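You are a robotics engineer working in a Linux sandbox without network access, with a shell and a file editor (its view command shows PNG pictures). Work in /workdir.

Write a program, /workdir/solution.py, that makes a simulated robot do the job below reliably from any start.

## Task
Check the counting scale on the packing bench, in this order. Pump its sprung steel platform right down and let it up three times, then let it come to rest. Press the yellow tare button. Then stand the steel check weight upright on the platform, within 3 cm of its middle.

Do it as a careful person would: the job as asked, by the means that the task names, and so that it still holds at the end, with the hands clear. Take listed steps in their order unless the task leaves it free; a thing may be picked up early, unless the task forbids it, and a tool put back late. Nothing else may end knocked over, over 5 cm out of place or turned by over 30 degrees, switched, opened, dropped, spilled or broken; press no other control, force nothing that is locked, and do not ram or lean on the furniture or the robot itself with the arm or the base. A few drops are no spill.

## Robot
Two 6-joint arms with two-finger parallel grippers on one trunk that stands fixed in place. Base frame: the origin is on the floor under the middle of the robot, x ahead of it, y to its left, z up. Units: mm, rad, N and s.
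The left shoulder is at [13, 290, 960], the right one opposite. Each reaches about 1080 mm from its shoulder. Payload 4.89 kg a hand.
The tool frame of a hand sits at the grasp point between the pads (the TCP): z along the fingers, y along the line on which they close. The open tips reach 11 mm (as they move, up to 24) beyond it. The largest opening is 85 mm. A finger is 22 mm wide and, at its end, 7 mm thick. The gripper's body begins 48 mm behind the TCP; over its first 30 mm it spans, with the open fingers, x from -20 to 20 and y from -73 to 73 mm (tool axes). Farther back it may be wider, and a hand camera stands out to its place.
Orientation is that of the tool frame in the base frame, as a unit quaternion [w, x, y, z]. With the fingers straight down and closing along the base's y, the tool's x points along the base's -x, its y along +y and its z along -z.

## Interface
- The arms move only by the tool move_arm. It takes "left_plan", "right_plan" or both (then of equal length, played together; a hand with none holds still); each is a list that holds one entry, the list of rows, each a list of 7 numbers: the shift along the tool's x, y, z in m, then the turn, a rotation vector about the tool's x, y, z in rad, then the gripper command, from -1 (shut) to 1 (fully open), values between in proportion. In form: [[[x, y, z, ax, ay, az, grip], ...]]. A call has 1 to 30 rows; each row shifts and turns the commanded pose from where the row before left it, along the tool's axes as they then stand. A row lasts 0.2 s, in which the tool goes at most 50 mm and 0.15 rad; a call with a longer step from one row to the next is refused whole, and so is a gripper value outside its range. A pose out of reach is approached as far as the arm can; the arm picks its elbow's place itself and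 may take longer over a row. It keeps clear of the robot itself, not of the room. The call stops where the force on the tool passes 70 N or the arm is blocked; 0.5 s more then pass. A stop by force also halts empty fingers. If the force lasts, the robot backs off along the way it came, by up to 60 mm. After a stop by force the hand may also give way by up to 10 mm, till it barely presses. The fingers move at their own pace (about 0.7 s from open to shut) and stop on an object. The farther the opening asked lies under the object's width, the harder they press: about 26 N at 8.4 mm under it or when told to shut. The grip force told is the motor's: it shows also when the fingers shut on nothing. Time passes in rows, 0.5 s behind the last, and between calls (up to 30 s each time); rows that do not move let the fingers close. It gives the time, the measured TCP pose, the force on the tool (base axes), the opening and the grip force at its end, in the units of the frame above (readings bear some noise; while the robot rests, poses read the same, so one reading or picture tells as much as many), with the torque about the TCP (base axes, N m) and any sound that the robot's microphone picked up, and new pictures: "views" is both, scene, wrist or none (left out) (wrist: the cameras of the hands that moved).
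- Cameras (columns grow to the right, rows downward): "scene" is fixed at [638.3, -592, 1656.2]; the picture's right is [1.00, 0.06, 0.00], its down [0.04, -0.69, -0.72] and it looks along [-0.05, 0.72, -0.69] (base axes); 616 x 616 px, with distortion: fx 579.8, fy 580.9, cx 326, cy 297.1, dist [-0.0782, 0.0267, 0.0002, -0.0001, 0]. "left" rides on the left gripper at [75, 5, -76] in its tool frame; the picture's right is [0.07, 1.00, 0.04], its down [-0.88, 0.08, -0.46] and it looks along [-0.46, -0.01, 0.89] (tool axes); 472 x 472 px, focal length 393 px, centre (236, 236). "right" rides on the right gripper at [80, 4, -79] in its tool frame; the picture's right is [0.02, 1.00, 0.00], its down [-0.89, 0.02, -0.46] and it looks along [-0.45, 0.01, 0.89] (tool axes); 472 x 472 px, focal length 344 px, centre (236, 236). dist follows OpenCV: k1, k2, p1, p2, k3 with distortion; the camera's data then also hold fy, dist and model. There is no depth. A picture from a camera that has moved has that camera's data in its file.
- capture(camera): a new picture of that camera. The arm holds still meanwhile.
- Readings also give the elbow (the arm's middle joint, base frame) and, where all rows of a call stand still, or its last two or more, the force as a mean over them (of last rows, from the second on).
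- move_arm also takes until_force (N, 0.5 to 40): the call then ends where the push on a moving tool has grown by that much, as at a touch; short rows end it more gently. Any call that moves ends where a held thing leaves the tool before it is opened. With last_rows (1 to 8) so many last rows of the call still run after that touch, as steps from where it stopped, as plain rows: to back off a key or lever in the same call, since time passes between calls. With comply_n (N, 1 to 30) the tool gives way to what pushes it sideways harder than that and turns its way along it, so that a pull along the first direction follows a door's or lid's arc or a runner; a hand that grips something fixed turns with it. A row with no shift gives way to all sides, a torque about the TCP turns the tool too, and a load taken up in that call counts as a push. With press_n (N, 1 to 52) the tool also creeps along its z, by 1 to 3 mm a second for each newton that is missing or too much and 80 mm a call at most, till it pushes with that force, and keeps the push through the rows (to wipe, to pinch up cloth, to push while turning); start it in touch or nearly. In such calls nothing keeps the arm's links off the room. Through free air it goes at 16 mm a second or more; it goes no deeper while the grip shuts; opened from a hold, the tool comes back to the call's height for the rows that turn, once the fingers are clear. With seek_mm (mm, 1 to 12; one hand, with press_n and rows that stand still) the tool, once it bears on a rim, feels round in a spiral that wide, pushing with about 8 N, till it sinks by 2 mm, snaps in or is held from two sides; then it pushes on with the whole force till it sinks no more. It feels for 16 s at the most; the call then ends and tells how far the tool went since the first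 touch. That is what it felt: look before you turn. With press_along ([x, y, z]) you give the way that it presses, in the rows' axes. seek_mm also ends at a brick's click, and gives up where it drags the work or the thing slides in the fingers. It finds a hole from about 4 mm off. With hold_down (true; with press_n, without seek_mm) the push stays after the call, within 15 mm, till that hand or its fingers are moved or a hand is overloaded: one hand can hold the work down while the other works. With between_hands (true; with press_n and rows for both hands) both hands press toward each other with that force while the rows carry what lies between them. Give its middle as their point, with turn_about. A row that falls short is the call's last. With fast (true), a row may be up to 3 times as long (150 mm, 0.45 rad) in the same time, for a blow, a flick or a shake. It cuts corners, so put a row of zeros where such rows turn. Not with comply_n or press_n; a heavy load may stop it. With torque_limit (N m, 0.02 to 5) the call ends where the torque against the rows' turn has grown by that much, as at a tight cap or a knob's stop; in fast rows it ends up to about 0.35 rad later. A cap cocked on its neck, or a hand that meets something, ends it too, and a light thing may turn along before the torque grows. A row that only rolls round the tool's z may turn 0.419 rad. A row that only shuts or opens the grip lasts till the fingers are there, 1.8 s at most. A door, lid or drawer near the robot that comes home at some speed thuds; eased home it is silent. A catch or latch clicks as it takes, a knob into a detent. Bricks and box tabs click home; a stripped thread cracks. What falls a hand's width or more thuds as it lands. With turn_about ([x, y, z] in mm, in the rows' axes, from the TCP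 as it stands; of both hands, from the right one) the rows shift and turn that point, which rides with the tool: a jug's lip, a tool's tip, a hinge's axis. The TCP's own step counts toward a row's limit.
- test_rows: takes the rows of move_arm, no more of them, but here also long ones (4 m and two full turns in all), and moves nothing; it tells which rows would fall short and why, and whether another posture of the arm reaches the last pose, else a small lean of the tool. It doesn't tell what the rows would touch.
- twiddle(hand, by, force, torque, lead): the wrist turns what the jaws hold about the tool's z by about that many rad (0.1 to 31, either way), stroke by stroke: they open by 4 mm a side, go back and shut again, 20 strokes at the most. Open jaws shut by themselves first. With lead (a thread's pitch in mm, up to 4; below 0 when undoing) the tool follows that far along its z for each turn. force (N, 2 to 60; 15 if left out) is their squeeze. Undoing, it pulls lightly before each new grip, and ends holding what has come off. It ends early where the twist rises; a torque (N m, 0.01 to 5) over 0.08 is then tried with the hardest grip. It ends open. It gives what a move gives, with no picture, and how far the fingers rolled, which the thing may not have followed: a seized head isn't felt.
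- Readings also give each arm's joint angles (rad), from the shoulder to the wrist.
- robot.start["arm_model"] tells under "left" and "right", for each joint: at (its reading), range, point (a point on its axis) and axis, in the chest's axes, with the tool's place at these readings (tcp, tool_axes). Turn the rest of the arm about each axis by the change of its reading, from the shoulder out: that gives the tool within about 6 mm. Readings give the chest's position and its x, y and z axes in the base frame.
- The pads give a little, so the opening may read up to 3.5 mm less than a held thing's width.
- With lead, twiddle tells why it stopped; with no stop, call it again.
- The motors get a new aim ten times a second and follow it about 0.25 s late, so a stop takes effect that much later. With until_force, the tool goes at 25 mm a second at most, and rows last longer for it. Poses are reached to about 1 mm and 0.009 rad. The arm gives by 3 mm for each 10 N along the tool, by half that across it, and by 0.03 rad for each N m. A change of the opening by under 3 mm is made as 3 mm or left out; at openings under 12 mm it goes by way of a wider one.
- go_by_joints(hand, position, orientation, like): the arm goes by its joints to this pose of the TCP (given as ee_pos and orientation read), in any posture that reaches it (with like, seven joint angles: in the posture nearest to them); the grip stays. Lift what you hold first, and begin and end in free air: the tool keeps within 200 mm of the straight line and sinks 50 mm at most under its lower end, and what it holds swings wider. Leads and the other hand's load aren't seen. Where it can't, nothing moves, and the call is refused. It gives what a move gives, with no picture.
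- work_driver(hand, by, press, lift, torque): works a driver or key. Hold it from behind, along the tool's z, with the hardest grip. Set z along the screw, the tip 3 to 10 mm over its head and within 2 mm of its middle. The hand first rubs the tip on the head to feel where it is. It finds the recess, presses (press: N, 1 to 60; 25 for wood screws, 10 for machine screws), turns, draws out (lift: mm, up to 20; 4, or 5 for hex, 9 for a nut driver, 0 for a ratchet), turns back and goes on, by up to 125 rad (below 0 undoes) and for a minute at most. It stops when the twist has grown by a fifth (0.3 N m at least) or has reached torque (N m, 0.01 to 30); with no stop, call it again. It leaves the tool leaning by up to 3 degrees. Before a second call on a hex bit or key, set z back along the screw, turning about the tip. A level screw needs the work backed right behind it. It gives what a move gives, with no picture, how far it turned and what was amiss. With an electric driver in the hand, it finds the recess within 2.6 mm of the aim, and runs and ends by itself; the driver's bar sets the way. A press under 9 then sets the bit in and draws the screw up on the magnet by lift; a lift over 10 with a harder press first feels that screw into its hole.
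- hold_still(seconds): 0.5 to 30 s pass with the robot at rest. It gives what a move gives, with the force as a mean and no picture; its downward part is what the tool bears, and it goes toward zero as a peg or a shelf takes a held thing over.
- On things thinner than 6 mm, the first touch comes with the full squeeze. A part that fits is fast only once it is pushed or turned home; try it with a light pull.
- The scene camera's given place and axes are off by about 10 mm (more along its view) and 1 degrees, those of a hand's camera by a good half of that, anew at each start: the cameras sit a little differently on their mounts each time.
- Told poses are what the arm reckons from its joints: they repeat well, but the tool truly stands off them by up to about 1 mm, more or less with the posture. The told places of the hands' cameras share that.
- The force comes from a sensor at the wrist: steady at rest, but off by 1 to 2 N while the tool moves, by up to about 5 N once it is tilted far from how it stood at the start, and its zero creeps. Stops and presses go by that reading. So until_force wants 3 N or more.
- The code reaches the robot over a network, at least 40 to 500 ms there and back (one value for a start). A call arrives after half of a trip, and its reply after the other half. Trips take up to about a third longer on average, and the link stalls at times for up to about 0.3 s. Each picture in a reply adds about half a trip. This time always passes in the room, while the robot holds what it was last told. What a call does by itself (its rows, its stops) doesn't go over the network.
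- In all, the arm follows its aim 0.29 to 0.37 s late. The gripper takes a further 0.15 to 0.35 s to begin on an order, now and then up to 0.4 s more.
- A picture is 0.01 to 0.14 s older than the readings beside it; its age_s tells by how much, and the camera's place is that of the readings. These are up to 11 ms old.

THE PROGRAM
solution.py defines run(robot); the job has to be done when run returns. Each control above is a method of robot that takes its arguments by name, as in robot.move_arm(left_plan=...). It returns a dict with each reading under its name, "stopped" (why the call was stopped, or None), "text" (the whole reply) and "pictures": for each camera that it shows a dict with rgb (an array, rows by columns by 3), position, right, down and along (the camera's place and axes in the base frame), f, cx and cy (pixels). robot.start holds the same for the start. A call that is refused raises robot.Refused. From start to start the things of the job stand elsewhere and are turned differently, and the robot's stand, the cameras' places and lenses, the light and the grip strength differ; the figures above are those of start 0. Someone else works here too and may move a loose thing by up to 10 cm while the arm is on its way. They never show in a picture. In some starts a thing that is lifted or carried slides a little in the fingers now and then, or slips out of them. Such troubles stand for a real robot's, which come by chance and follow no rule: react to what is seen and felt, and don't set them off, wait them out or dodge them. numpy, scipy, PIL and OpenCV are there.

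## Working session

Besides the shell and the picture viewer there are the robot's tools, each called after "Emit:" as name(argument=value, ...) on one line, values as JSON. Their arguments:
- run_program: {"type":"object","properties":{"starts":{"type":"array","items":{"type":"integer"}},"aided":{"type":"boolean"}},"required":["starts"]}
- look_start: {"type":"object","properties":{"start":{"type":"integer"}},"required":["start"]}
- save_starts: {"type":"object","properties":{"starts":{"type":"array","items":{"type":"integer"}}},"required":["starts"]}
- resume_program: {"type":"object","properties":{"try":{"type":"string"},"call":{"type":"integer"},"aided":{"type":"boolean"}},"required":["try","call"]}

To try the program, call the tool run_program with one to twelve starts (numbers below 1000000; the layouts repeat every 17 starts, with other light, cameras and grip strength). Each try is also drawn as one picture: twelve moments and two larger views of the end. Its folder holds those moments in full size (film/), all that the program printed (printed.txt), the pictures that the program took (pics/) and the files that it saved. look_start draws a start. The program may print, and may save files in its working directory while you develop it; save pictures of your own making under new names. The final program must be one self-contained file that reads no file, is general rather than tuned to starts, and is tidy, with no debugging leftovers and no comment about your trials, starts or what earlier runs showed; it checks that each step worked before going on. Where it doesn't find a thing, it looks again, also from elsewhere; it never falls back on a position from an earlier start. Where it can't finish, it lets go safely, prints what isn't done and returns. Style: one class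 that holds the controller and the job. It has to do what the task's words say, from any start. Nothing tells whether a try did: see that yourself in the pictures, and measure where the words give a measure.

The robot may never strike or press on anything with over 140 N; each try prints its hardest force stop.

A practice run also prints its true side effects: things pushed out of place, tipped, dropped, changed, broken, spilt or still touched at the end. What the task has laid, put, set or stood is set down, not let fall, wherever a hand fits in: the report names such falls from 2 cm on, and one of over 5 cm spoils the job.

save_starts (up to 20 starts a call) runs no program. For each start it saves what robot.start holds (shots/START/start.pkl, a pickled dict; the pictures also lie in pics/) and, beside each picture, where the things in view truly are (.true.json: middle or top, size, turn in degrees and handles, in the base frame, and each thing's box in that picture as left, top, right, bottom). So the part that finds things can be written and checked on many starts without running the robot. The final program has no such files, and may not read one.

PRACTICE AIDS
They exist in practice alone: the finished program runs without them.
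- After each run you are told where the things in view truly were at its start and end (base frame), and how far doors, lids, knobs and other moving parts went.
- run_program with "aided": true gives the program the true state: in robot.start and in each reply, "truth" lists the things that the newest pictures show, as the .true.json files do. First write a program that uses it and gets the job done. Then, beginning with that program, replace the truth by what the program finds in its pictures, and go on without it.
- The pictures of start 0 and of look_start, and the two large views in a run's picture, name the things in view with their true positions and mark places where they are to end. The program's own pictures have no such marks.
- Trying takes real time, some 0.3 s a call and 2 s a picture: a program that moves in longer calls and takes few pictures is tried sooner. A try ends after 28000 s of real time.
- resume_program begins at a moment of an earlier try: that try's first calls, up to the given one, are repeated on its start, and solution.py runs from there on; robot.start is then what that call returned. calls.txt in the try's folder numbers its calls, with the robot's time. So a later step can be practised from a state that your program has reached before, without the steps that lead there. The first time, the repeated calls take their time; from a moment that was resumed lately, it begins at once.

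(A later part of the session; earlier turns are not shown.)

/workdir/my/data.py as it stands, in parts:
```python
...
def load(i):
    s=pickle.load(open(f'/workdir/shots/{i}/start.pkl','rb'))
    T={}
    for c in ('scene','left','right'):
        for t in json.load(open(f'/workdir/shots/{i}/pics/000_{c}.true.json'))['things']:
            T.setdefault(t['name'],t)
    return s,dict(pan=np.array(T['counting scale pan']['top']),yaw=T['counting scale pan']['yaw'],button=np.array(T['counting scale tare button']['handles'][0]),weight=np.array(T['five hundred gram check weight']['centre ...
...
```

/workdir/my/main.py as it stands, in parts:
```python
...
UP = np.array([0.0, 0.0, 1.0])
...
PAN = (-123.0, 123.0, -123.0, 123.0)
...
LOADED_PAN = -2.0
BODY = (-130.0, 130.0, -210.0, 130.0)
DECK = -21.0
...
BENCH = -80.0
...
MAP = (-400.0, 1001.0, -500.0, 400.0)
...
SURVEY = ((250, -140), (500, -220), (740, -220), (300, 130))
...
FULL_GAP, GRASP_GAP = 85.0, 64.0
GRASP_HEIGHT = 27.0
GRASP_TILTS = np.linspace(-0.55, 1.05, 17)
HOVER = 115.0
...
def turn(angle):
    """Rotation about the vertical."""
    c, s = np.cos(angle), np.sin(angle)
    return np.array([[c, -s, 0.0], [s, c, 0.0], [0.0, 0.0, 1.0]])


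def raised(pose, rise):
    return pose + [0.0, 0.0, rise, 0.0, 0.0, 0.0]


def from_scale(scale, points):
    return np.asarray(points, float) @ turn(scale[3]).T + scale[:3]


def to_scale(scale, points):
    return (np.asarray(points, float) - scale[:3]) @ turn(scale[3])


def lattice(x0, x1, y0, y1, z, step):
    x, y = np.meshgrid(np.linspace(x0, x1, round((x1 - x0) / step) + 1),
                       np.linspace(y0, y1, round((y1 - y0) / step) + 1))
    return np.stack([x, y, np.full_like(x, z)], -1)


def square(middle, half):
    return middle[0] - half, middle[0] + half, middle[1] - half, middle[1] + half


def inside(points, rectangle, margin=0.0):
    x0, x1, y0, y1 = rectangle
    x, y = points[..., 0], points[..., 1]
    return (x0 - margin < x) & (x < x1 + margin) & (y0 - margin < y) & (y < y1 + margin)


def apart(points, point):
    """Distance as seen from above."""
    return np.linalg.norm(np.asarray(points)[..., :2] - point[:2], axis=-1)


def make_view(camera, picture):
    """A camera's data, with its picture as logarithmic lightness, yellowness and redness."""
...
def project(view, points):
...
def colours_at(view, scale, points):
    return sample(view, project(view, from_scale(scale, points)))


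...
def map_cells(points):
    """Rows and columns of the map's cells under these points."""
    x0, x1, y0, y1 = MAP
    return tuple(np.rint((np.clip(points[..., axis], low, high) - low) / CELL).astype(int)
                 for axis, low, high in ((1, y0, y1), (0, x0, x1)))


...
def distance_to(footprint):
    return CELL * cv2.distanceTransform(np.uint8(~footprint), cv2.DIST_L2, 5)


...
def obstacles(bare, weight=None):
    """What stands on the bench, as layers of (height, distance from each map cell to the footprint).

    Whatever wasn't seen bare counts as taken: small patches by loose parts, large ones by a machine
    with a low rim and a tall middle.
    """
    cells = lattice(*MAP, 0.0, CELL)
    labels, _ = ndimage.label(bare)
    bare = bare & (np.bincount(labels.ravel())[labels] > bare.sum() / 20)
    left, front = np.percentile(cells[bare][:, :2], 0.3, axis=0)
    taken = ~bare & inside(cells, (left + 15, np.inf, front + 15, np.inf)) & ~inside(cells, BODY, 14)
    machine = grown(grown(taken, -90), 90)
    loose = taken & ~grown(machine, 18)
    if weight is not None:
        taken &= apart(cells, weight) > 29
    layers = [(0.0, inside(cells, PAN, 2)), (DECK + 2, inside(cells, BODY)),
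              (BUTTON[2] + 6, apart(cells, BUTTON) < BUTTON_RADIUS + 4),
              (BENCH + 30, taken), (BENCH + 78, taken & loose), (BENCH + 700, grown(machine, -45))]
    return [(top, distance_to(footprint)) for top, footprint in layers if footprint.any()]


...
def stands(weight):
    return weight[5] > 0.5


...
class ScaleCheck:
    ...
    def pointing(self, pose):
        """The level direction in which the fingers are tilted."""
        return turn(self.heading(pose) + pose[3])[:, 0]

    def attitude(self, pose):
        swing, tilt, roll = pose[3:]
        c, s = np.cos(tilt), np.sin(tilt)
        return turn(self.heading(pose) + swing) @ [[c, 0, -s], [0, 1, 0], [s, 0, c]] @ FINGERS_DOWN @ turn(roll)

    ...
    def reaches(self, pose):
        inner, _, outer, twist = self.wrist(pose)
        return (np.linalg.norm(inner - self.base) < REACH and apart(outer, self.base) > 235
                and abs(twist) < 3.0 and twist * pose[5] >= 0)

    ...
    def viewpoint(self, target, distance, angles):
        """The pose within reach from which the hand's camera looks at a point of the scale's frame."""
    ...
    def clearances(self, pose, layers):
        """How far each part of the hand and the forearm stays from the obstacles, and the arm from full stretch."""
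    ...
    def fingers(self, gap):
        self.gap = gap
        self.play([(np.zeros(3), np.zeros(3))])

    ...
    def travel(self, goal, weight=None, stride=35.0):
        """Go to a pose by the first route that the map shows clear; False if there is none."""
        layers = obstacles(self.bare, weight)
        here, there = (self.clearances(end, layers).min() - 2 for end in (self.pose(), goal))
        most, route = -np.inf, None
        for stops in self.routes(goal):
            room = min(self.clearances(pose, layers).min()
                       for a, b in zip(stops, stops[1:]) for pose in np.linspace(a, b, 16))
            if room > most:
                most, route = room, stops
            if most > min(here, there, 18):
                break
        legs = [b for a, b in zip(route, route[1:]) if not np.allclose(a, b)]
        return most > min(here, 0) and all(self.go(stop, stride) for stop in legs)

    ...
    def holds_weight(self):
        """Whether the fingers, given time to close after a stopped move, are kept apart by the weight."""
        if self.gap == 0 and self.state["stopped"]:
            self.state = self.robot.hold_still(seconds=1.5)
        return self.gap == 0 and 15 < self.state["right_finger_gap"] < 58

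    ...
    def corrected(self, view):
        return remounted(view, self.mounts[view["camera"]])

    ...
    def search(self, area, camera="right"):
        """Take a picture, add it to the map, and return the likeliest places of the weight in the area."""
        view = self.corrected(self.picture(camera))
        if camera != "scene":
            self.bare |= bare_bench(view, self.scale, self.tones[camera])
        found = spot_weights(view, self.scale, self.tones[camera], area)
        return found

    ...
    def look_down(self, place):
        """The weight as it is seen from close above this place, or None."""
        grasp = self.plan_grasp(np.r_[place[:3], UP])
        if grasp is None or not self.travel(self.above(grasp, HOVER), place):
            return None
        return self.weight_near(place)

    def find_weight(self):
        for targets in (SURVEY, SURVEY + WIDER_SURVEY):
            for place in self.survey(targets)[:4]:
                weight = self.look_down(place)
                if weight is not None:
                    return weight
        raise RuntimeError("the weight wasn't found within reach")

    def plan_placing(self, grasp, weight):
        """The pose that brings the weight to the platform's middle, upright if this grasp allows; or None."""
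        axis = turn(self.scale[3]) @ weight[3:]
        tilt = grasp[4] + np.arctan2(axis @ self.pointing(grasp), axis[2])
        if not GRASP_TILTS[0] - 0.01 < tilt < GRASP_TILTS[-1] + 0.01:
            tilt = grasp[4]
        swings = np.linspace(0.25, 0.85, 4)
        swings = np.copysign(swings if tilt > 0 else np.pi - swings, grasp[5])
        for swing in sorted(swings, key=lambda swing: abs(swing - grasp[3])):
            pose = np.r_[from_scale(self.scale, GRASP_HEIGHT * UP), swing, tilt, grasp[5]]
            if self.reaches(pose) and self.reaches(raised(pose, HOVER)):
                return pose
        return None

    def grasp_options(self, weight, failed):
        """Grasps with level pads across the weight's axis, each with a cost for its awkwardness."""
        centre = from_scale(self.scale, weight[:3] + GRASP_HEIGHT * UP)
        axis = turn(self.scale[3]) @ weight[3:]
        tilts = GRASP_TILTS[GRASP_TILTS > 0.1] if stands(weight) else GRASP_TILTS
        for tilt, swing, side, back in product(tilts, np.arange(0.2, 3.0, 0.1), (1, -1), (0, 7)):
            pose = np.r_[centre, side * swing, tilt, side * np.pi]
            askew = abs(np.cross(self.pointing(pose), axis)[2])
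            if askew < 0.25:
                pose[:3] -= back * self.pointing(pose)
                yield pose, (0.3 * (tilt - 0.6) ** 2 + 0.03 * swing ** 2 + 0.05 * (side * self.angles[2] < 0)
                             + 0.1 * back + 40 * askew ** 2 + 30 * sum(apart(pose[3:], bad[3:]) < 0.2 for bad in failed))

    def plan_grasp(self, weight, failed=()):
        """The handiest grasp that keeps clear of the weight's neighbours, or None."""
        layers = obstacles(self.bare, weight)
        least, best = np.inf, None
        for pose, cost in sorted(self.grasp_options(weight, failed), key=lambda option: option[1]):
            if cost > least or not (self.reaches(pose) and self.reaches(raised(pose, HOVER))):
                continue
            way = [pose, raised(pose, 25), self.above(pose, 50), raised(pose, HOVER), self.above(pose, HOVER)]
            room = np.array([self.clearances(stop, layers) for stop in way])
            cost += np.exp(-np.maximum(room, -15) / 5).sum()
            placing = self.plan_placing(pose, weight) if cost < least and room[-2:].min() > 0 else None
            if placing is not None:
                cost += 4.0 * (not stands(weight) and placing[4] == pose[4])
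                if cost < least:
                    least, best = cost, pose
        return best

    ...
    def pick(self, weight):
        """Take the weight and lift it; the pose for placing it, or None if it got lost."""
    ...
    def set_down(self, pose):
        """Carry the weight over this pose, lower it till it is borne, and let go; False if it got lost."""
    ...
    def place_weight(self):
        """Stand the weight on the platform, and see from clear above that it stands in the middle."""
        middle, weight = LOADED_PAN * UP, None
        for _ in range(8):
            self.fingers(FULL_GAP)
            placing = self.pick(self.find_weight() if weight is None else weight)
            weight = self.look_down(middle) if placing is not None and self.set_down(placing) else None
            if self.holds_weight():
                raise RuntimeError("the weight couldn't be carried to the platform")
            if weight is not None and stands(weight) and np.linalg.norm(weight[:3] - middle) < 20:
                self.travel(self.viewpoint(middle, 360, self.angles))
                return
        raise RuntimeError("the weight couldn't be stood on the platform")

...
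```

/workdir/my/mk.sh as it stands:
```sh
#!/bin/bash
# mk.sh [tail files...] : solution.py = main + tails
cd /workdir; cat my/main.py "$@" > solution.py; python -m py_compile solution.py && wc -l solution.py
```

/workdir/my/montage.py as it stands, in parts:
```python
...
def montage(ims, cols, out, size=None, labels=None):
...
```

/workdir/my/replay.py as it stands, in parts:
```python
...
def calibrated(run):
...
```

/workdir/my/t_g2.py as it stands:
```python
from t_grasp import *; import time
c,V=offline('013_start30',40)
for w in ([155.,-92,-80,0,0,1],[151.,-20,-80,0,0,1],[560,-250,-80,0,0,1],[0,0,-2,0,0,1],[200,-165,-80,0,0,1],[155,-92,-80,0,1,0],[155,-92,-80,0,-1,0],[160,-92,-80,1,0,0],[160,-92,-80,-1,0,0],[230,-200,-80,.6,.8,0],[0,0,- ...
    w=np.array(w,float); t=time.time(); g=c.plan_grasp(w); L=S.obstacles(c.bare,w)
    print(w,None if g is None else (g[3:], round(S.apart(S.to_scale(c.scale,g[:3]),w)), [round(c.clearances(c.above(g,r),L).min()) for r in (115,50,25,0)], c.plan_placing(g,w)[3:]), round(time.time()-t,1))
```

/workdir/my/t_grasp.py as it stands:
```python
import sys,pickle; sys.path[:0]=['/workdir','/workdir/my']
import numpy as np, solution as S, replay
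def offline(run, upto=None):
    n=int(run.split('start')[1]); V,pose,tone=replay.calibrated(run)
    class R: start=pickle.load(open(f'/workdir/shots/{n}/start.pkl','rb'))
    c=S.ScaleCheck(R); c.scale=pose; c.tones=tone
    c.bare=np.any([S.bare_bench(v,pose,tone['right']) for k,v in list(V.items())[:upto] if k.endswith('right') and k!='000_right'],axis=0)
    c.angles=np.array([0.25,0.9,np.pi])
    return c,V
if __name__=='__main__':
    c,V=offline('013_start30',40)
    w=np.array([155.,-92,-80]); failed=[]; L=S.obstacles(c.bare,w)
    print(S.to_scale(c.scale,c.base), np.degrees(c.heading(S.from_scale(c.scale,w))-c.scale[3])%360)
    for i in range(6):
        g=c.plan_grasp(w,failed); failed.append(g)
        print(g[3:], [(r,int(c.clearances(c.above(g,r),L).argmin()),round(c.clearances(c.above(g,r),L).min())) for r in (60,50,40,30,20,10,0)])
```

```bash
cd /workdir && python - <<'EOF'
s = open('my/main.py').read()
def rep(a, b):
    global s
    assert s.count(a) == 1, (s.count(a), a)
    s = s.replace(a, b)
rep('''    return [(top, distance_to(footprint)) for top, footprint in layers if footprint.any()]''',
    '''    return [(top, distance_to(footprint)) for top, footprint in layers]''')
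rep('''        layers = obstacles(self.bare, weight)
        least, best = np.inf, None''', '''        layers = [layer for layer in obstacles(self.bare, weight) if layer[0] > weight[2] + 10]
        least, best = np.inf, None''')
i, j = s.index('    def grasp_options'), s.index('    def plan_grasp')
s = s[:i] + '''    def grasp_options(self, weight, failed):
        """Grasps across the weight's axis with a cost for each; those for tight places are set back and rolled."""
        centre = from_scale(self.scale, weight[:3] + GRASP_HEIGHT * UP)
        axis = turn(self.scale[3]) @ weight[3:]
        tilts = GRASP_TILTS[GRASP_TILTS > 0.1] if stands(weight) else GRASP_TILTS
        for tilt, swing, side in product(tilts, np.arange(0.2, 3.15, 0.1), (1, -1)):
            ahead = self.pointing(np.r_[centre, side * swing])
            cost = 0.3 * (tilt - 0.6) ** 2 + 0.03 * swing ** 2 + 0.05 * (side * self.angles[2] < 0)
            for back, roll in ((0, 0.0), (7, 0.0), (7, 0.3), (7, -0.3)):
                pose = np.r_[centre + back * (0.7 * UP - ahead), side * swing, tilt, side * np.pi + roll]
                askew = abs(turn(-roll * np.cos(tilt))[:, 1] @ [axis @ ahead, np.cross(ahead, axis)[2], 0.0])
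                retried = sum(np.linalg.norm(pose[3:] - bad[3:]) < 0.2 for bad in failed)
                if askew < 0.25:
                    yield pose, cost + 0.1 * back + 3 * abs(roll) + 40 * askew ** 2 + 30 * retried

''' + s[j:]
rep('''        swings = np.linspace(0.25, 0.85, 4)
        swings = np.copysign(swings if tilt > 0 else np.pi - swings, grasp[5])
        for swing in sorted(swings, key=lambda swing: abs(swing - grasp[3])):
            pose = np.r_[from_scale(self.scale, GRASP_HEIGHT * UP), swing, tilt, grasp[5]]
''', '''        side, swings = np.sign(grasp[5]), np.linspace(0.25, 0.85, 4)
        for swing in sorted(side * (swings if tilt > 0 else np.pi - swings), key=lambda swing: abs(swing - grasp[3])):
            pose = np.r_[from_scale(self.scale, GRASP_HEIGHT * UP), swing, tilt, side * np.pi]
''')
# the closing line straight from the attitude is simpler and exact
rep('''                askew = abs(turn(-roll * np.cos(tilt))[:, 1] @ [axis @ ahead, np.cross(ahead, axis)[2], 0.0])
''', '''                askew = abs(self.attitude(pose)[:2, 1] @ axis[:2])
''')
open('my/main.py','w').write(s)
EOF
cp my/main.py solution.py; python my/t_g2.py
cat > my/t_l2.py <<'EOF'
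from lying import *; from montage import montage
ims=[]
for r in ('011_start28','011_start32'):
    scale,tones,log=pickle.load(open(f'runs/{r}/drop.pkl','rb'))
    T=[t for v,t in log if t][-1][0]; c=to_scale(scale,T['centre'])
    for v,t in [log[1],log[-2],log[-1]]:
        P=lattice(*square(c,60),BENCH,0.5); C=colours_at(v,scale,P+30*UP)
        ims.append(cv2.remap(np.ascontiguousarray(v['rgb'][...,::-1]),project(v,from_scale(scale,P+30*UP)).astype(np.float32),None,1)[::-1].copy())
        blur=1.5; G=cv2.GaussianBlur(C*np.float32([1,2,2]),(0,0),blur); dx,dy=(np.nan_to_num(cv2.Sobel(G,-1,*o,scale=blur/0.5/8)) for o in ((1,0),(0,1)))
        xx,yy,xy=(cv2.GaussianBlur(t.sum(2),(0,0),1.8) for t in (dx*dx,dy*dy,dx*dy))
        for fl in (0.06,):
            e=((xx-yy)+2j*xy)/(xx+yy+fl**2)
            hsv=np.dstack([(np.angle(e)%(2*np.pi))/2/np.pi*180,np.full(e.shape,255),np.abs(e)*255]).astype(np.uint8); ims.append(cv2.cvtColor(hsv,cv2.COLOR_HSV2BGR)[::-1].copy())
montage(ims,6,'my/m0.png',size=220)
EOF
PYTHONPATH=my python my/t_l2.py
```

```text
[155. -92. -80.   0.   0.   1.] (array([1.7 , 0.65, 3.14]), 7, [47, 15, 9, 9], array([0.85, 0.65, 3.14])) 0.8
[151. -20. -80.   0.   0.   1.] (array([1.4 , 0.85, 2.84]), 7, [59, 14, 6, 0], array([0.85, 0.85, 3.14])) 0.9
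[ 560. -250.  -80.    0.    0.    1.] (array([0.2 , 0.55, 3.14]), 0, [92, 56, 46, 37], array([0.25, 0.55, 3.14])) 0.1
[ 0.  0. -2.  0.  0.  1.] (array([0.2 , 0.65, 3.14]), 0, [120, 55, 30, 5], array([0.25, 0.65, 3.14])) 0.1
[ 200. -165.  -80.    0.    0.    1.] (array([1.1 , 0.65, 3.14]), 0, [75, 34, 33, 30], array([0.85, 0.65, 3.14])) 0.2
[155. -92. -80.   0.   1.   0.] (array([0.8 , 0.75, 3.44]), 7, [55, -3, -11, -15], array([0.85, 0.75, 3.14])) 0.5
[155. -92. -80.   0.  -1.   0.] (array([0.8 , 0.75, 3.44]), 7, [55, -3, -11, -15], array([0.85, 0.75, 3.14])) 0.5
[160. -92. -80.   1.   0.   0.] (array([-1.4 , -0.55, -3.14]), 0, [37, 11, 9, 9], array([-0.85,  1.02, -3.14])) 0.6
[160. -92. -80.  -1.   0.   0.] (array([1.7 , 0.75, 2.84]), 7, [44, 28, 24, 21], array([0.85, 0.75, 3.14])) 0.8
[ 230.  -200.   -80.     0.6    0.8    0. ] (array([-0.2 ,  0.55, -3.14]), 0, [94, 57, 41, 32], array([-0.25,  0.55, -3.14])) 0.6
[ 0.   0.  -2.   0.6  0.8  0. ] (array([-0.5 ,  0.65, -3.14]), 0, [109, 55, 30, 5], array([-0.45,  0.65, -3.14])) 0.4
[ 0.   0.  -2.  -0.6 -0.8  0. ] (array([-0.5 ,  1.05, -3.14]), 0, [122, 57, 32, 7], array([-2.29, -0.52, -3.14])) 0.2
[ 0.  0. -2.  1.  0.  0.] (array([1.3 , 1.05, 2.84]), 7, [93, 53, 28, 3], array([ 2.69, -0.52,  3.14])) 0.2
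[ 0.    0.   -2.    0.25  0.97  0.  ] (array([-0.2 ,  0.65, -3.14]), 0, [120, 55, 30, 5], array([-0.25,  0.65, -3.14])) 0.4Traceback (most recent call last):
  File "/workdir/my/t_l2.py", line 1, in <module>
    from lying import *; from montage import montage
    ^^^^^^^^^^^^^^^^^^^
  File "/workdir/my/lying.py", line 2, in <module>
    import numpy as np, cv2, solution as S
ModuleNotFoundError: No module named 'cv2'
```

View /workdir/my/m0.png

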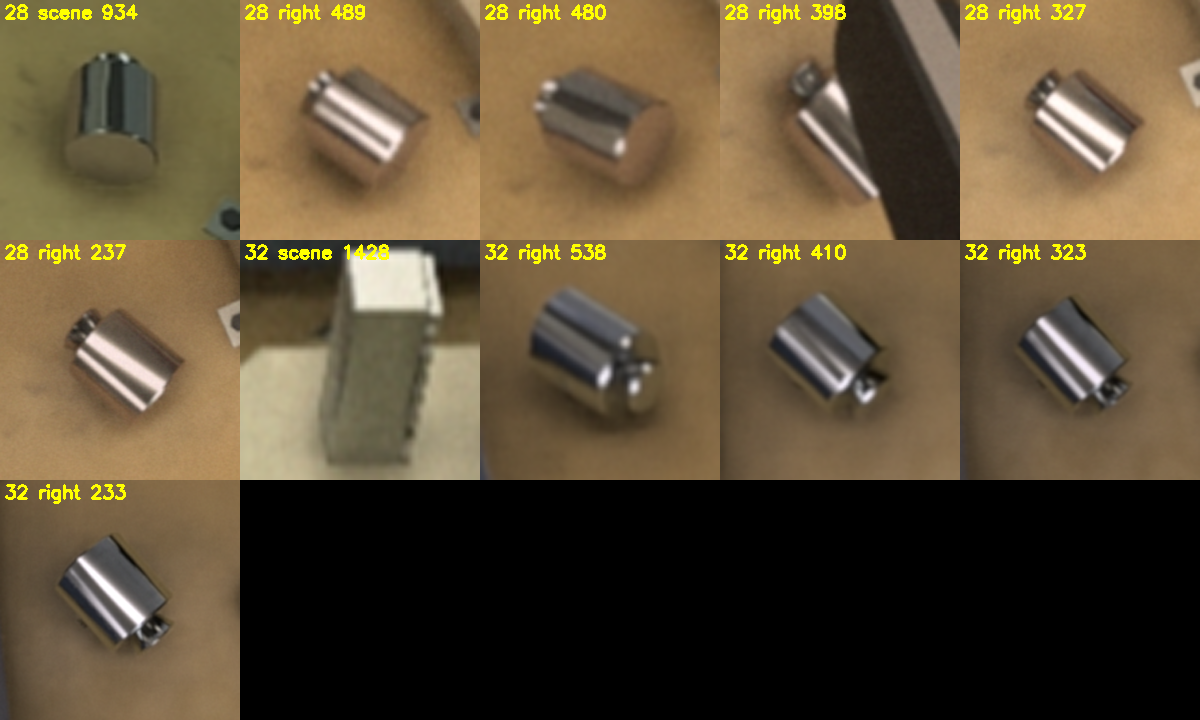

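```bash
cd /workdir && python my/t_l2.py
```

```text
(no output)
```

View /workdir/my/m0.png

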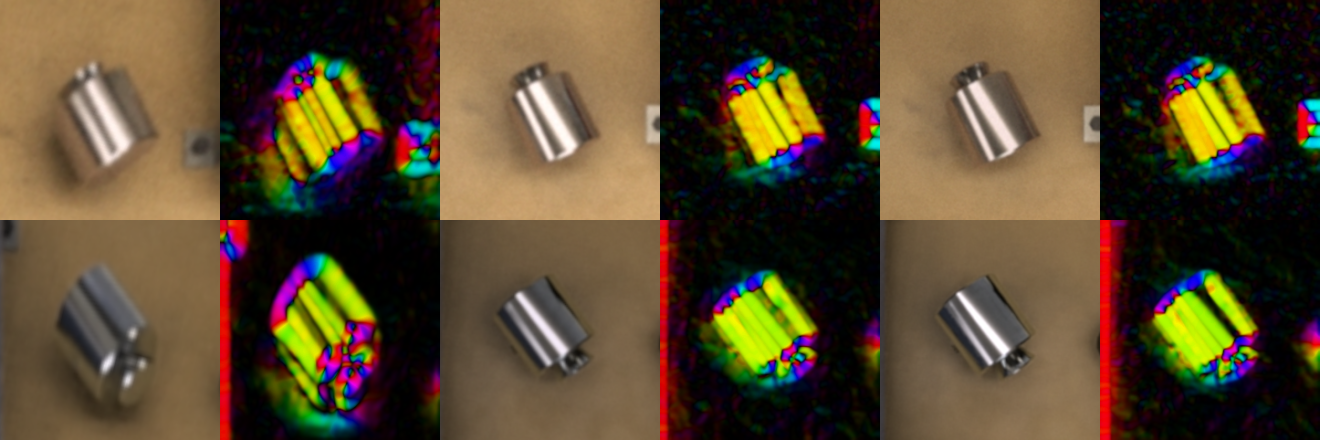

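```bash
cd /workdir && python - <<'EOF'
s = open('my/main.py').read()
def rep(a, b):
    global s
    assert s.count(a) == 1, (s.count(a), a)
    s = s.replace(a, b)
rep("GRASP_TILTS = np.linspace(-0.55, 1.05, 17)", "GRASP_TILTS = np.linspace(-0.65, 1.05, 18)")
i, j = s.index('    def plan_placing'), s.index('    def grasp_options')
s = s[:i] + '''    def plan_placing(self, grasp, weight):
        """The pose that stands the weight on the platform's middle, or None.

        Where this grasp can't right a lying weight, the pose lays it on the platform to be taken anew.
        """
        axis = turn(self.scale[3]) @ weight[3:]
        tilt, spot = grasp[4] + np.arctan2(axis @ self.pointing(grasp), axis[2]), GRASP_HEIGHT * UP
        if not GRASP_TILTS[0] - 0.01 < tilt < GRASP_TILTS[-1] + 0.01:
            tilt, spot = grasp[4], spot - [0.0, 60.0, 0.0]
        side, swings = np.sign(grasp[5]), np.linspace(0.25, 0.85, 4)
        for swing in sorted(side * (swings if tilt > 0 else np.pi - swings), key=lambda swing: abs(swing - grasp[3])):
            pose = np.r_[from_scale(self.scale, spot), swing, tilt, side * np.pi]
            if self.reaches(pose) and self.reaches(raised(pose, HOVER)):
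                return pose
        return None

''' + s[j:]
rep('''            weight = self.look_down(middle) if placing is not None and self.set_down(placing) else None
''', '''            placed = placing is not None and self.set_down(placing)
            weight = self.look_down(np.r_[to_scale(self.scale, placing[:3])[:2], LOADED_PAN]) if placed else None
''')
open('my/main.py','w').write(s)
EOF
cat > my/exp_lay.py <<'EOF'


import pickle
class Exp(ScaleCheck):
    only = None
    log = []
    label = None
    def picture(self, camera="right"):
        r = self.robot.capture(camera=camera); p = r["pictures"][camera]
        if self.label is not None:
            v = self.corrected(make_view(camera, p)); v.pop("image"); v["rgb"] = p["rgb"]
            t = [to_scale(self.scale, t["centre"]) for t in r.get("truth", []) if "weight" in t["name"]]
            self.log.append((v, self.label, t))
        return make_view(camera, p)
    def grasp_options(self, weight, failed):
        for pose, cost in super().grasp_options(weight, failed):
            if self.only is None or self.only(pose, weight): yield pose, cost
    def place_weight(self):
        self.fingers(FULL_GAP)
        w = self.find_weight()
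        self.only = lambda p, w: p[4] > 1.0
        self.pick(w)
        rng = np.random.default_rng(int(abs(w[0]) * 100))
        def laid(p, w): return abs(p[4] + 0.55) < 0.01 and (turn(self.scale[3]) @ w[3:]) @ self.pointing(p) > 0.99 and abs(abs(p[5]) - np.pi) < 0.01
        for cycle in range(4):
            if not self.holds_weight(): break
            self.only = laid
            for _ in range(60):
                a = rng.uniform(0, 6.28)
                place = [[rng.uniform(165, 230), rng.uniform(-200, -20), BENCH], [rng.uniform(200, 620), rng.uniform(-280, -100), BENCH], [rng.uniform(-40, 80), rng.uniform(-80, 0), LOADED_PAN]][min(cycle, 2) if cycle < 3 else 0]
                W = np.r_[place, np.cos(a), np.sin(a), 0]
                if place[2] == BENCH and distance_to(~self.bare)[map_cells(W[None, :3])][0] < 32: continue
                g = self.plan_grasp(W)
                if g is not None and (place[2] > BENCH or self.clearances(g, obstacles(self.bare, W)).min() > 6): break
            else: continue
            self.only = None
            print("\nLAY", W.round(1), g[3:].round(2), self.set_down(g))
            W[3:] = turn(-self.scale[3]) @ self.pointing(g)
            self.fingers(FULL_GAP); self.label = W.copy()
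            if place[2] == BENCH:
                self.search(MAP, "scene")
                for x, y in SURVEY[:2]:
                    if self.travel(self.viewpoint((x, y, BENCH), 480, (0.25, 0.9, np.pi))): self.search(MAP)
            self.look_down(W + np.r_[rng.uniform(-10, 10, 2), 0, 0, 0, 0]); self.label = None
            T = self.log[-1][2]; print("true", T and T[0].round(1))
            pickle.dump((self.scale, self.tones, self.log), open("lay.pkl", "wb"))
            if T: W[:2] = T[0][:2]
            self.only = laid if cycle < 3 else None
            placing = self.pick(W)
        self.only = None
        if placing is not None:
            print("\nFINAL", self.taken_from[3:].round(2), placing[3:].round(2), self.set_down(placing))
            self.look_down(np.r_[to_scale(self.scale, placing[:3])[:2], LOADED_PAN])
def run(robot):
    Exp(robot).run()
EOF
sed -i 's/f"pick {r} {self.state\[.right_finger_gap.\]}"/f"pick {r is not None and self.taken_from[3:].round(2)} {self.state['"'"'right_finger_gap'"'"']}"/' my/dbg_tail.py; grep -n '"pick"' my/dbg_tail.py; my/mk.sh my/dbg_tail.py my/exp_lay.py
```

```text
22:    wrap("pick", lambda self, r, *a: f"pick {r is not None and self.taken_from[3:].round(2)} {self.state['right_finger_gap']}")
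989 solution.py
```

Emit:
run_program(starts=[47,48,49], aided=true)

```text
start 47: the program ran to its end; ended at 506 s after 180 calls; force stops 0; side effects: none; picture: runs/014_start47/film.png
truly, at the start (base frame, mm): counting scale platform middle [752.0, 188.0, 960.0], slid to 0.0 (shut -2.0, open 14.0); counting scale tare button middle [674.0, 2.0, 946.0], slid to -0.0 (shut 0.0, open 5.0); five hundred gram check weight middle [926.0, -401.0, 910.0], turned 160.0 degrees; counting scale pan top [752.0, 188.0, 964.0], turned -49.0 degrees
truly, at the end (base frame, mm): counting scale platform middle [752.0, 188.0, 958.0], slid to 2.0 (shut -2.0, open 14.0); counting scale tare button middle [674.0, 2.0, 946.0], slid to -0.0 (shut 0.0, open 5.0); five hundred gram check weight middle [757.0, 187.0, 988.0], turned 131.0 degrees; counting scale pan top [752.0, 188.0, 962.0], turned -49.0 degrees; pens drawer middle [710.0, 59.0, 756.0], slid to 0.0 (shut 0.0, open 408.0); finished sensor middle [901.0, -147.0, 921.0], turned -68.0 degrees; finished sensor middle [1032.0, -74.0, 921.0], turned -40.0 degrees
truly, parts that move: counting scale platform slides from -2 (shut) to 14 (open) mm: 0 at the start, 0 to 14 on the way, 2 at the end; counting scale tare button slides from 0 (shut) to 5 (open) mm: -0 at the start, -0 to 5 on the way, -0 at the end; pens drawer slides from 0 (shut) to 408 (open) mm: 0 at the start, 0 to 0 on the way, 0 at the end; blisters drawer slides from 0 (shut) to 408 (open) mm: 0 at the start, 0 to 0 on the way, 0 at the end; blister sealer ram slides from 0 (shut) to 55 (open) mm: 0 at the start, 0 to 0 on the way, 0 at the end; blister sealer heat switch turns from 0 (shut) to 90 (open) degrees: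 0 at the start, 0 to 0 on the way, 0 at the end; labels drawer slides from 0 (shut) to 408 (open) mm: 0 at the start, 0 to 0 on the way, 0 at the end
DBG scale [751.38 186.94 963.7    5.42] 3
; survey [[558, -253], [441, -237], [316, -88], [338, 32], [370, -265], [-111, -122], [366, 76], [332, -136]]; 0.78@560,-252; 0.86@562,-250; 0.87@562,-251; 0.89@563,-250; pick [0.4  1.05 3.14] 41.7; nograsp; 
LAY [ 191.6 -190.7  -80.     0.5   -0.9    0. ] [-2.2  -0.55 -3.14] True
none; true [ 195.7 -191.   -58.7]
pick [-2.2  -0.55 -3.14] 40.8; nograsp; 
LAY [ 275.9 -154.1  -80.    -0.8   -0.6    0. ] [ 2.7  -0.55  3.14] True
0.52@322,-89; true [ 273.8 -155.3  -58.7]
pick [ 2.7  -0.55  3.14] 40.8; nograsp; 
LAY [ 71.6 -18.3  -2.    0.1  -1.    0. ] [-2.8  -0.55 -3.14] True
0.31@103,-16; true [ 69.8 -16.9  19.3]
pick [-2.8  -0.55 -3.14] 40.8; 
LAY [224.2 -92.1 -80.    0.6  -0.8   0. ] [-2.1  -0.55 -3.14] True
0.45@333,34; true [225.9 -93.  -58.7]
pick [1.   0.95 3.14] 40.8; 
FINAL [1.   0.95 3.14] [ 2.49 -0.62  3.14] True
0.89@5,6; Done: the platform is pumped, the scale is tared and the weight stands on it.

start 48: the program ran to its end; ended at 514 s after 175 calls; force stops 0; side effects: none; picture: runs/014_start48/film.png
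truly, at the start (base frame, mm): counting scale platform middle [661.0, 273.0, 958.0], slid to 0.0 (shut -2.0, open 14.0); counting scale tare button middle [620.0, 76.0, 944.0], slid to -0.0 (shut 0.0, open 5.0); five hundred gram check weight middle [1018.0, -313.0, 908.0], turned 123.0 degrees; counting scale pan top [661.0, 273.0, 962.0], turned -38.0 degrees
truly, at the end (base frame, mm): counting scale platform middle [661.0, 273.0, 956.0], slid to 2.0 (shut -2.0, open 14.0); counting scale tare button middle [620.0, 76.0, 944.0], slid to -0.0 (shut 0.0, open 5.0); five hundred gram check weight middle [666.0, 273.0, 986.0], turned 99.0 degrees; counting scale pan top [661.0, 273.0, 960.0], turned -38.0 degrees; pens drawer middle [644.0, 138.0, 754.0], slid to 0.0 (shut 0.0, open 408.0); finished sensor middle [856.0, -3.0, 919.0], turned -30.0 degrees; finished sensor middle [961.0, 108.0, 919.0], turned -68.0 degrees
truly, parts that move: counting scale platform slides from -2 (shut) to 14 (open) mm: 0 at the start, 0 to 14 on the way, 2 at the end; counting scale tare button slides from 0 (shut) to 5 (open) mm: -0 at the start, -0 to 5 on the way, -0 at the end; pens drawer slides from 0 (shut) to 408 (open) mm: 0 at the start, 0 to 0 on the way, 0 at the end; blisters drawer slides from 0 (shut) to 408 (open) mm: 0 at the start, 0 to 0 on the way, 0 at the end; blister sealer ram slides from 0 (shut) to 55 (open) mm: 0 at the start, 0 to 0 on the way, 0 at the end; blister sealer lever turns from 0 (shut) to 80 (open) degrees: -0 at the start, -0 to -0 on the way, -0 at the end; blister sealer heat switch turns from 0 (shut) to 90 (open) degrees: 0 at the start, 0 to 0 on the way, 0 at the end; labels drawer slides from 0 (shut) to 408 (open) mm: 0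 at the start, 0 to 0 on the way, 0 at the end
DBG scale [658.66 273.5  960.81   5.62] 3
; survey [[642, -244], [432, -259], [370, -214], [391, -272], [281, -113], [358, 16], [314, 70], [324, -98]]; 0.77@643,-245; 0.86@643,-244; 0.88@643,-243; 0.89@643,-242; pick [0.3  1.05 3.14] 40.8; nograsp; nograsp; nograsp; nograsp; nograsp; 
LAY [ 2.011e+02 -1.440e+02 -8.000e+01 -1.000e-01 -1.000e+00  0.000e+00] [-2.7  -0.55 -3.14] True
0.38@201,-127; true [ 202.1 -141.4  -57.8]
pick [-2.7  -0.55 -3.14] 40.8; 
LAY [ 2.558e+02 -2.755e+02 -8.000e+01 -1.000e+00  2.000e-01  0.000e+00] [ 2.   -0.55  3.14] True
0.54@367,-212; true [ 254.3 -274.3  -57.8]
pick [ 2.   -0.55  3.14] 40.8; nograsp; nograsp; 
LAY [ 49.6 -33.5  -2.   -0.2  -1.    0. ] [-3.1  -0.55 -3.14] True
0.29@95,79; true [ 49.1 -33.5  20.2]
pick [-3.1  -0.55 -3.14] 41.2; nograsp; nograsp; nograsp; nograsp; nograsp; nograsp; nograsp; nograsp; nograsp; nograsp; nograsp; nograsp; 
LAY [195.9 -56.8 -80.    0.5  -0.9   0. ] [-2.2  -0.55 -3.14] True
0.47@276,-78; true [198.9 -60.5 -57.8]
pick [-2.2  -0.55 -3.14] 41.2; 
FINAL [-2.2  -0.55 -3.14] [-0.85  1.02 -3.14] True
0.85@7,5; Done: the platform is pumped, the scale is tared and the weight stands on it.

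start 49: the program ran to its end; ended at 489 s after 172 calls; force stops 0; side effects: none; picture: runs/014_start49/film.png
truly, at the start (base frame, mm): counting scale platform middle [734.0, 68.0, 963.0], slid to 0.0 (shut -2.0, open 14.0); counting scale tare button middle [649.0, -114.0, 950.0], slid to -0.0 (shut 0.0, open 5.0); five hundred gram check weight middle [924.0, -500.0, 914.0], turned 127.0 degrees; counting scale pan top [734.0, 68.0, 967.0], turned -52.0 degrees
truly, at the end (base frame, mm): counting scale platform middle [734.0, 68.0, 962.0], slid to 2.0 (shut -2.0, open 14.0); counting scale tare button middle [649.0, -114.0, 950.0], slid to -0.0 (shut 0.0, open 5.0); five hundred gram check weight middle [741.0, 65.0, 992.0], turned 84.0 degrees; counting scale pan top [734.0, 68.0, 966.0], turned -52.0 degrees; finished sensor middle [736.0, -228.0, 924.0], turned -89.0 degrees; finished sensor middle [911.0, -182.0, 924.0], turned -64.0 degrees; pens drawer middle [687.0, -59.0, 760.0], slid to 0.0 (shut 0.0, open 408.0); finished sensor middle [1028.0, -88.0, 924.0], turned -92.0 degrees
truly, parts that move: counting scale platform slides from -2 (shut) to 14 (open) mm: 0 at the start, 0 to 14 on the way, 2 at the end; counting scale tare button slides from 0 (shut) to 5 (open) mm: -0 at the start, -0 to 5 on the way, -0 at the end; pens drawer slides from 0 (shut) to 408 (open) mm: 0 at the start, 0 to 0 on the way, 0 at the end; blisters drawer slides from 0 (shut) to 408 (open) mm: 0 at the start, 0 to 0 on the way, 0 at the end; blister sealer ram slides from 0 (shut) to 55 (open) mm: 0 at the start, 0 to 0 on the way, 0 at the end; blister sealer lever turns from 0 (shut) to 80 (open) degrees: -0 at the start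, -0 to -0 on the way, -0 at the end; blister sealer heat switch turns from 0 (shut) to 90 (open) degrees: 0 at the start, 0 to 0 on the way, 0 at the end; labels drawer slides from 0 (shut) to 408 (open) mm: 0 at the start, 0 to 0 on the way, 0 at the end
DBG scale [733.56  68.27 967.77   5.38] 3
; survey [[564, -204], [270, -4], [258, -202], [328, 107], [210, -166], [-190, -171], [207, -220]]; 0.85@564,-203; 0.89@564,-204; 0.90@564,-204; 0.90@564,-203; pick [0.7  1.05 3.14] 41.2; nograsp; nograsp; nograsp; nograsp; 
LAY [178.8 -45.4 -80.    0.9  -0.4   0. ] [-1.6  -0.55 -3.14] True
0.47@111,-38; true [177.8 -43.4 -58.8]
pick [-1.6  -0.55 -3.14] 40.8; nograsp; 
LAY [ 4.904e+02 -2.373e+02 -8.000e+01 -2.000e-01 -1.000e+00  0.000e+00] [-2.5  -0.55 -3.14] True
0.30@463,-161; true [ 488.7 -240.3  -58.8]
pick [-2.5  -0.55 -3.14] 40.8; 
LAY [ 68.2 -62.8  -2.   -1.   -0.1   0. ] [ 2.   -0.55  3.14] True
0.30@19,-87; true [ 65.6 -64.2  19.2]
pick [ 2.   -0.55  3.14] 40.8; nograsp; nograsp; 
LAY [173.9 -58.6 -80.    0.9  -0.4   0. ] [-1.5  -0.55 -3.14] True
0.46@111,-37; true [175.5 -60.8 -58.8]
pick [-1.5  -0.55 -3.14] 40.8; 
FINAL [-1.5  -0.55 -3.14] [-0.85  1.02 -3.14] True
0.76@8,5; Done: the platform is pumped, the scale is tared and the weight stands on it.
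```

```bash
cd /workdir && cat > my/lying.py <<'EOF'
import sys,pickle,glob,time; sys.path[:0]=['/workdir','/workdir/my']
import numpy as np, cv2, solution as S
from solution import *
np.set_printoptions(suppress=True,precision=2,linewidth=200)
def with_image(v):
    r,g,b=cv2.split(np.log(cv2.GaussianBlur(v['rgb'].astype(np.float32),(0,0),0.8)+12.0)); return dict(v,image=cv2.merge([(r+g+b)/3,(r+g)/2-b,r-g]))
def samples():
    out=[]
    for f in sorted(glob.glob('/workdir/runs/*/lay.pkl')):
        scale,tones,log=pickle.load(open(f,'rb'))
        for v,W,t in log:
            if t: out.append((f.split('/')[-2],with_image(v),scale,tones[v['camera']],np.r_[t[0][:2],W[2:]]))
    for r,a in (('011_start28',119),('011_start32',-53)):
        scale,tones,log=pickle.load(open(f'/workdir/runs/{r}/drop.pkl','rb')); c=to_scale(scale,[t for v,t in log if t][-1][0]['centre']); a=np.radians(a)
        for v,t in log:
            if t: out.append((r,v,scale,tones[v['camera']],np.r_[c[:2],BENCH,np.cos(a),np.sin(a),0]))
    return out
if __name__=='__main__':
    from montage import montage
    ims=[];labs=[]
    for r,v,scale,tone,W in samples():
        d=np.linalg.norm(from_scale(scale,W[:3])-v['position'])
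        if d<300:
            P=lattice(*square(W,60),W[2],0.5); ims.append(cv2.remap(np.ascontiguousarray(v['rgb'][...,::-1]),project(v,from_scale(scale,P+25*UP)).astype(np.float32),None,1)[::-1].copy()); labs.append(f"{r[-2:]} {np.degrees(np.arctan2(W[4],W[3])):.0f}")
    montage(ims,7,'/workdir/my/m0.png',size=190,labels=labs)
EOF
python my/lying.py
```

```text
(no output)
```

View /workdir/my/m0.png

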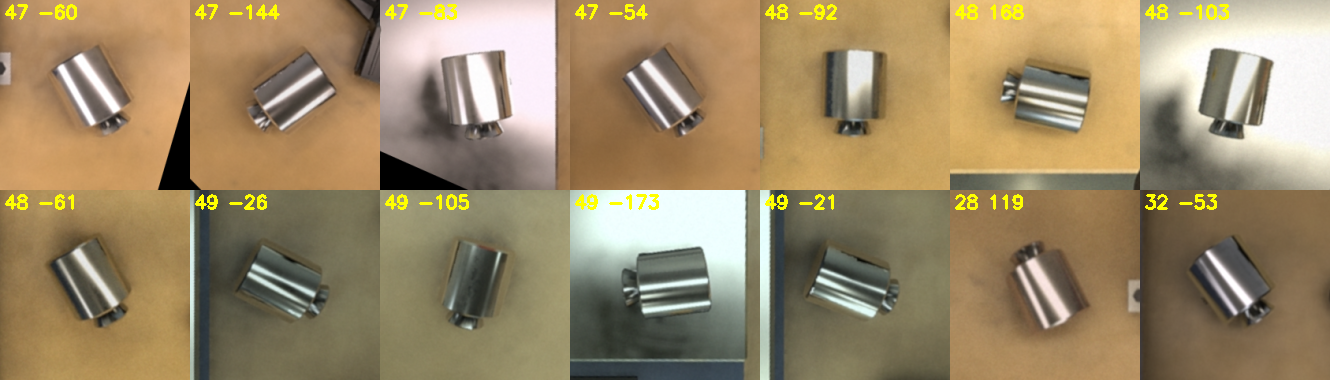

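```bash
cd /workdir && cat > my/t_l3.py <<'EOF'
from lying import *; import replay
from multiprocessing import Pool
def edges_of(colours, step, blur, faint):
    colours = cv2.GaussianBlur(colours * np.float32([1, 2, 2]), (0, 0), max(0.3, blur / step / 2))
    dx, dy = (np.nan_to_num(cv2.Sobel(colours, -1, *order, scale=blur / step / 8)) for order in ((1, 0), (0, 1)))
    xx, yy, xy = (cv2.GaussianBlur(term.sum(2), (0, 0), max(0.3, 0.6 * blur / step)) for term in (dx * dx, dy * dy, dx * dy))
    return (xx-yy+2j*xy)/(xx+yy+0.02**2), (xx+yy)/(xx+yy+faint**2)
def terms(view, scale, area, floor, step=1.5, faint=0.08):
    places = lattice(*area, floor, step)
    distance = np.linalg.norm(from_scale(scale, places.mean((0, 1))) - view["position"])
    blur = max(1.0, step, distance / view["focal"][0])
    edges, busy = edges_of(colours_at(view, scale, places + 30 * UP), step, blur, faint)
    stripes = ndimage.gaussian_filter(edges, 8 / step)
    ok = (np.abs(stripes) > 0.5) & (inside(places, PAN) if floor > DECK else ~inside(places, BODY, 8))
    rows, columns = np.tile(np.nonzero(ok), 2)
    axes = np.exp(0.5j * np.angle(-stripes[rows, columns])) * np.repeat([1, -1], len(rows) // 2)
    def mean(field, *rectangle):
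        at = (columns + 1j * rows)[:, None] + axes[:, None] * (lattice(*rectangle, 0, 4).reshape(-1, 3) @ [1, 1j, 0]) / step
        return ndimage.map_coordinates(field, [at.imag, at.real], order=0).mean(1)
    def across(*r): return (mean(edges,*r)/axes**2).real
    T = np.array([-across(-15,15,-14,14), across(-21.5,-21.5,-12,12), across(21.5,21.5,-14,14), mean(busy,26,31,-8,8), mean(busy,-34,-28,-8,8),
        mean(busy,39,43,-16,16), mean(busy,-20,32,28,32), mean(busy,-20,32,-32,-28), mean(busy,-15,15,-14,14)]).T
    return places[rows, columns]+5*np.c_[axes.real,axes.imag,0*rows], axes, T
def score(T):
    return np.clip(T[:,0],0,1)*np.sqrt(np.clip(T[:,3]-T[:,4],0,1))*(1-np.sort(T[:,4:8],1)[:,:3].mean(1))*np.sqrt(np.clip(0.6+T[:,1],0,1))
def pos(s):
    r,v,scale,tone,W=s; u=project(v,from_scale(scale,W[None,:3]+20*UP))[0]; d=np.linalg.norm(from_scale(scale,W[:3])-v['position'])
    if not ((25<u)&(u<v['image'].shape[0]-25)).all(): return None
    return (r[-2:],v['camera'],d,W,*terms(v,scale,square(W,80),W[2]))
def neg(run):
    V,scale,tone=replay.calibrated(run); out=[]
    for k,v in list(V.items())[5:22]:
        for fl in (BENCH,LOADED_PAN):
            P,A,T=terms(v,scale,MAP if fl==BENCH else square((0,0),170),fl)
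            keep=(T[:,0]>0.45)&(T[:,3]>0.3); 
            if keep.any():
                i=np.argsort(-score(T[keep]))[:40]; out.append((run,k,to_scale(scale,v['position'])[2]-fl,P[keep][i],T[keep][i]))
    return out
if __name__=='__main__':
    cv2.setNumThreads(1)
    with Pool() as p:
        POS=[x for x in p.map(pos,samples()) if x]
        NEG=sum(p.map(neg,[r.split('/')[-1] for r in sorted(glob.glob('/workdir/runs/01[023]_*'))]),[])
    pickle.dump((POS,NEG),open('/workdir/my/lyterms.pkl','wb'))
EOF
cat > my/t_l4.py <<'EOF'
from t_l3 import *
POS,NEG=pickle.load(open('/workdir/my/lyterms.pkl','rb'))
for r,cam,d,W,P,A,T in sorted(POS,key=lambda x:x[2]):
    if not len(T): print(r,cam,round(d),'none'); continue
    s=score(T)*(apart(P,W)<25); i=s.argmax(); a=A[i]/(W[3]+1j*W[4]); e=((P[i]-W[:3])@[1,1j,0])/(W[3]+1j*W[4])
    if cam=='right': print(r,round(d),f"{s[i]:.2f} flip {s[(A/A[i]).real<0].max():.2f} ang {np.degrees(np.angle(a)):.0f} du {e.real:.0f} dv {e.imag:.0f}",T[i] if d<300 else '')
for name,f in (('close',lambda h:h<300),('far',lambda h:300<=h<600)):
    N=sorted([(score(T).max(),run,k,P[score(T).argmax()].round(),T[score(T).argmax()]) for run,k,h,P,T in NEG if f(h)],key=lambda x:-x[0]); print(name,len(N))
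    for n in N[:6]: print(f"{n[0]:.2f}",*n[1:])
EOF
nproc; time python my/t_l3.py && python my/t_l4.py
```

```text
2
49 235 0.73 flip 0.66 ang 2 du -1 dv -2 [ 0.9   0.88 -0.5   0.91  0.18  0.04  0.05  0.04  0.8 ]
49 237 0.73 flip 0.68 ang 2 du -2 dv -1 [ 0.91  0.82 -0.4   0.87  0.17  0.02  0.08  0.03  0.83]
49 243 0.75 flip 0.38 ang -1 du -1 dv -5 [0.94 0.65 0.19 0.86 0.1  0.33 0.14 0.01 0.71]
49 245 0.71 flip 0.60 ang -3 du 1 dv 1 [0.86 0.54 0.08 0.9  0.17 0.01 0.03 0.06 0.64]
48 245 0.75 flip 0.62 ang 4 du -2 dv -5 [ 0.94  0.87 -0.15  0.95  0.21  0.04  0.16  0.04  0.84]
48 248 0.57 flip 0.42 ang -11 du -2 dv 2 [0.65 0.52 0.16 0.95 0.08 0.06 0.04 0.17 0.64]
48 248 0.85 flip 0.62 ang 1 du -1 dv 1 [0.96 0.89 0.39 0.94 0.06 0.08 0.05 0.09 0.88]
48 249 0.69 flip 0.40 ang -4 du -0 dv 5 [0.87 0.47 0.36 0.93 0.09 0.26 0.04 0.5  0.68]
32 253 0.78 flip 0.62 ang 1 du -1 dv -2 [0.91 0.78 0.37 0.91 0.07 0.06 0.04 0.09 0.77]
47 254 0.80 flip 0.59 ang -1 du -1 dv -0 [0.96 0.47 0.39 0.91 0.12 0.07 0.04 0.08 0.81]
47 255 0.75 flip 0.61 ang 2 du -1 dv 1 [0.94 0.7  0.06 0.94 0.22 0.05 0.08 0.05 0.79]
47 258 0.70 flip 0.38 ang 5 du -2 dv 0 [ 0.81  0.83 -0.29  0.89  0.01  0.18  0.03  0.47  0.64]
47 258 0.79 flip 0.64 ang 3 du -2 dv -2 [0.96 0.69 0.07 0.93 0.15 0.03 0.07 0.07 0.8 ]
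28 258 0.74 flip 0.65 ang -0 du -2 dv 1 [ 0.92  0.86 -0.46  0.9   0.14  0.05  0.13  0.05  0.77]
32 343 0.80 flip 0.63 ang 0 du -1 dv -2 
28 348 0.74 flip 0.64 ang -1 du -1 dv 2 
28 419 0.37 flip 0.26 ang 174 du 3 dv 13 
32 430 0.82 flip 0.41 ang 1 du -4 dv -3 
48 436 0.79 flip 0.48 ang -1 du -0 dv -0 
47 452 0.72 flip 0.31 ang 2 du -6 dv 0 
48 463 0.20 flip 0.11 ang 39 du -14 dv -17 
49 463 0.72 flip 0.32 ang -6 du -5 dv -1 
48 477 0.68 flip 0.33 ang -0 du -5 dv -3 
47 484 0.26 flip 0.24 ang 178 du 2 dv 13 
28 497 0.60 flip 0.53 ang 0 du 4 dv -0 
47 500 0.71 flip 0.46 ang -1 du -4 dv 2 
49 503 0.68 flip 0.50 ang 1 du -2 dv -0 
28 506 0.63 flip 0.55 ang -1 du 0 dv 2 
47 512 0.68 flip 0.28 ang 2 du -6 dv -4 
49 513 0.76 flip 0.49 ang 0 du -2 dv -1 
48 521 0.67 flip 0.26 ang -0 du -9 dv -2 
49 548 0.68 flip 0.31 ang -6 du -6 dv 4 
32 553 0.59 flip 0.28 ang -1 du -7 dv 2 
close 156
0.73 013_start42 069_right [630. -85. -80.] [ 0.93  0.71 -0.9   0.74  0.01  0.53  0.02  0.21  0.7 ]
0.71 013_start40 069_right [632. -64. -80.] [ 0.93  0.68 -0.94  0.64  0.    0.58  0.03  0.1   0.66]
0.70 010_start25 065_right [630. -74. -80.] [ 0.91  0.58 -0.89  0.69  0.01  0.62  0.03  0.12  0.66]
0.67 010_start25 069_right [629. -88. -80.] [ 0.88  0.71 -0.81  0.71  0.01  0.56  0.03  0.21  0.66]
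0.65 013_start40 073_right [629. -68. -80.] [ 0.85  0.64 -0.89  0.63  0.    0.55  0.    0.09  0.59]
0.65 013_start42 066_right [ 632. -107.  -80.] [ 0.73  0.45 -0.64  0.85  0.02  0.03  0.01  0.35  0.68]
far 206
0.83 013_start45 054_right [635. -74. -80.] [ 0.95  0.54 -0.94  0.88  0.03  0.7   0.03  0.11  0.74]
0.80 013_start42 057_right [638. -55. -80.] [ 0.93  0.75 -0.96  0.89  0.01  0.65  0.05  0.17  0.8 ]
0.79 013_start44 054_right [638. -50. -80.] [ 0.95  0.49 -0.96  0.85  0.04  0.66  0.02  0.14  0.77]
0.79 010_start25 057_right [637. -50. -80.] [ 0.93  0.68 -0.94  0.84  0.01  0.67  0.02  0.15  0.77]
0.78 010_start23 056_right [636. -58. -80.] [ 0.92  0.49 -0.94  0.86  0.03  0.67  0.03  0.13  0.7 ]
0.76 013_start41 056_right [635. -71. -80.] [ 0.94  0.62 -0.95  0.75  0.02  0.64  0.02  0.13  0.73]
real	1m13.172s
user	2m8.700s
sys	0m12.366s
```

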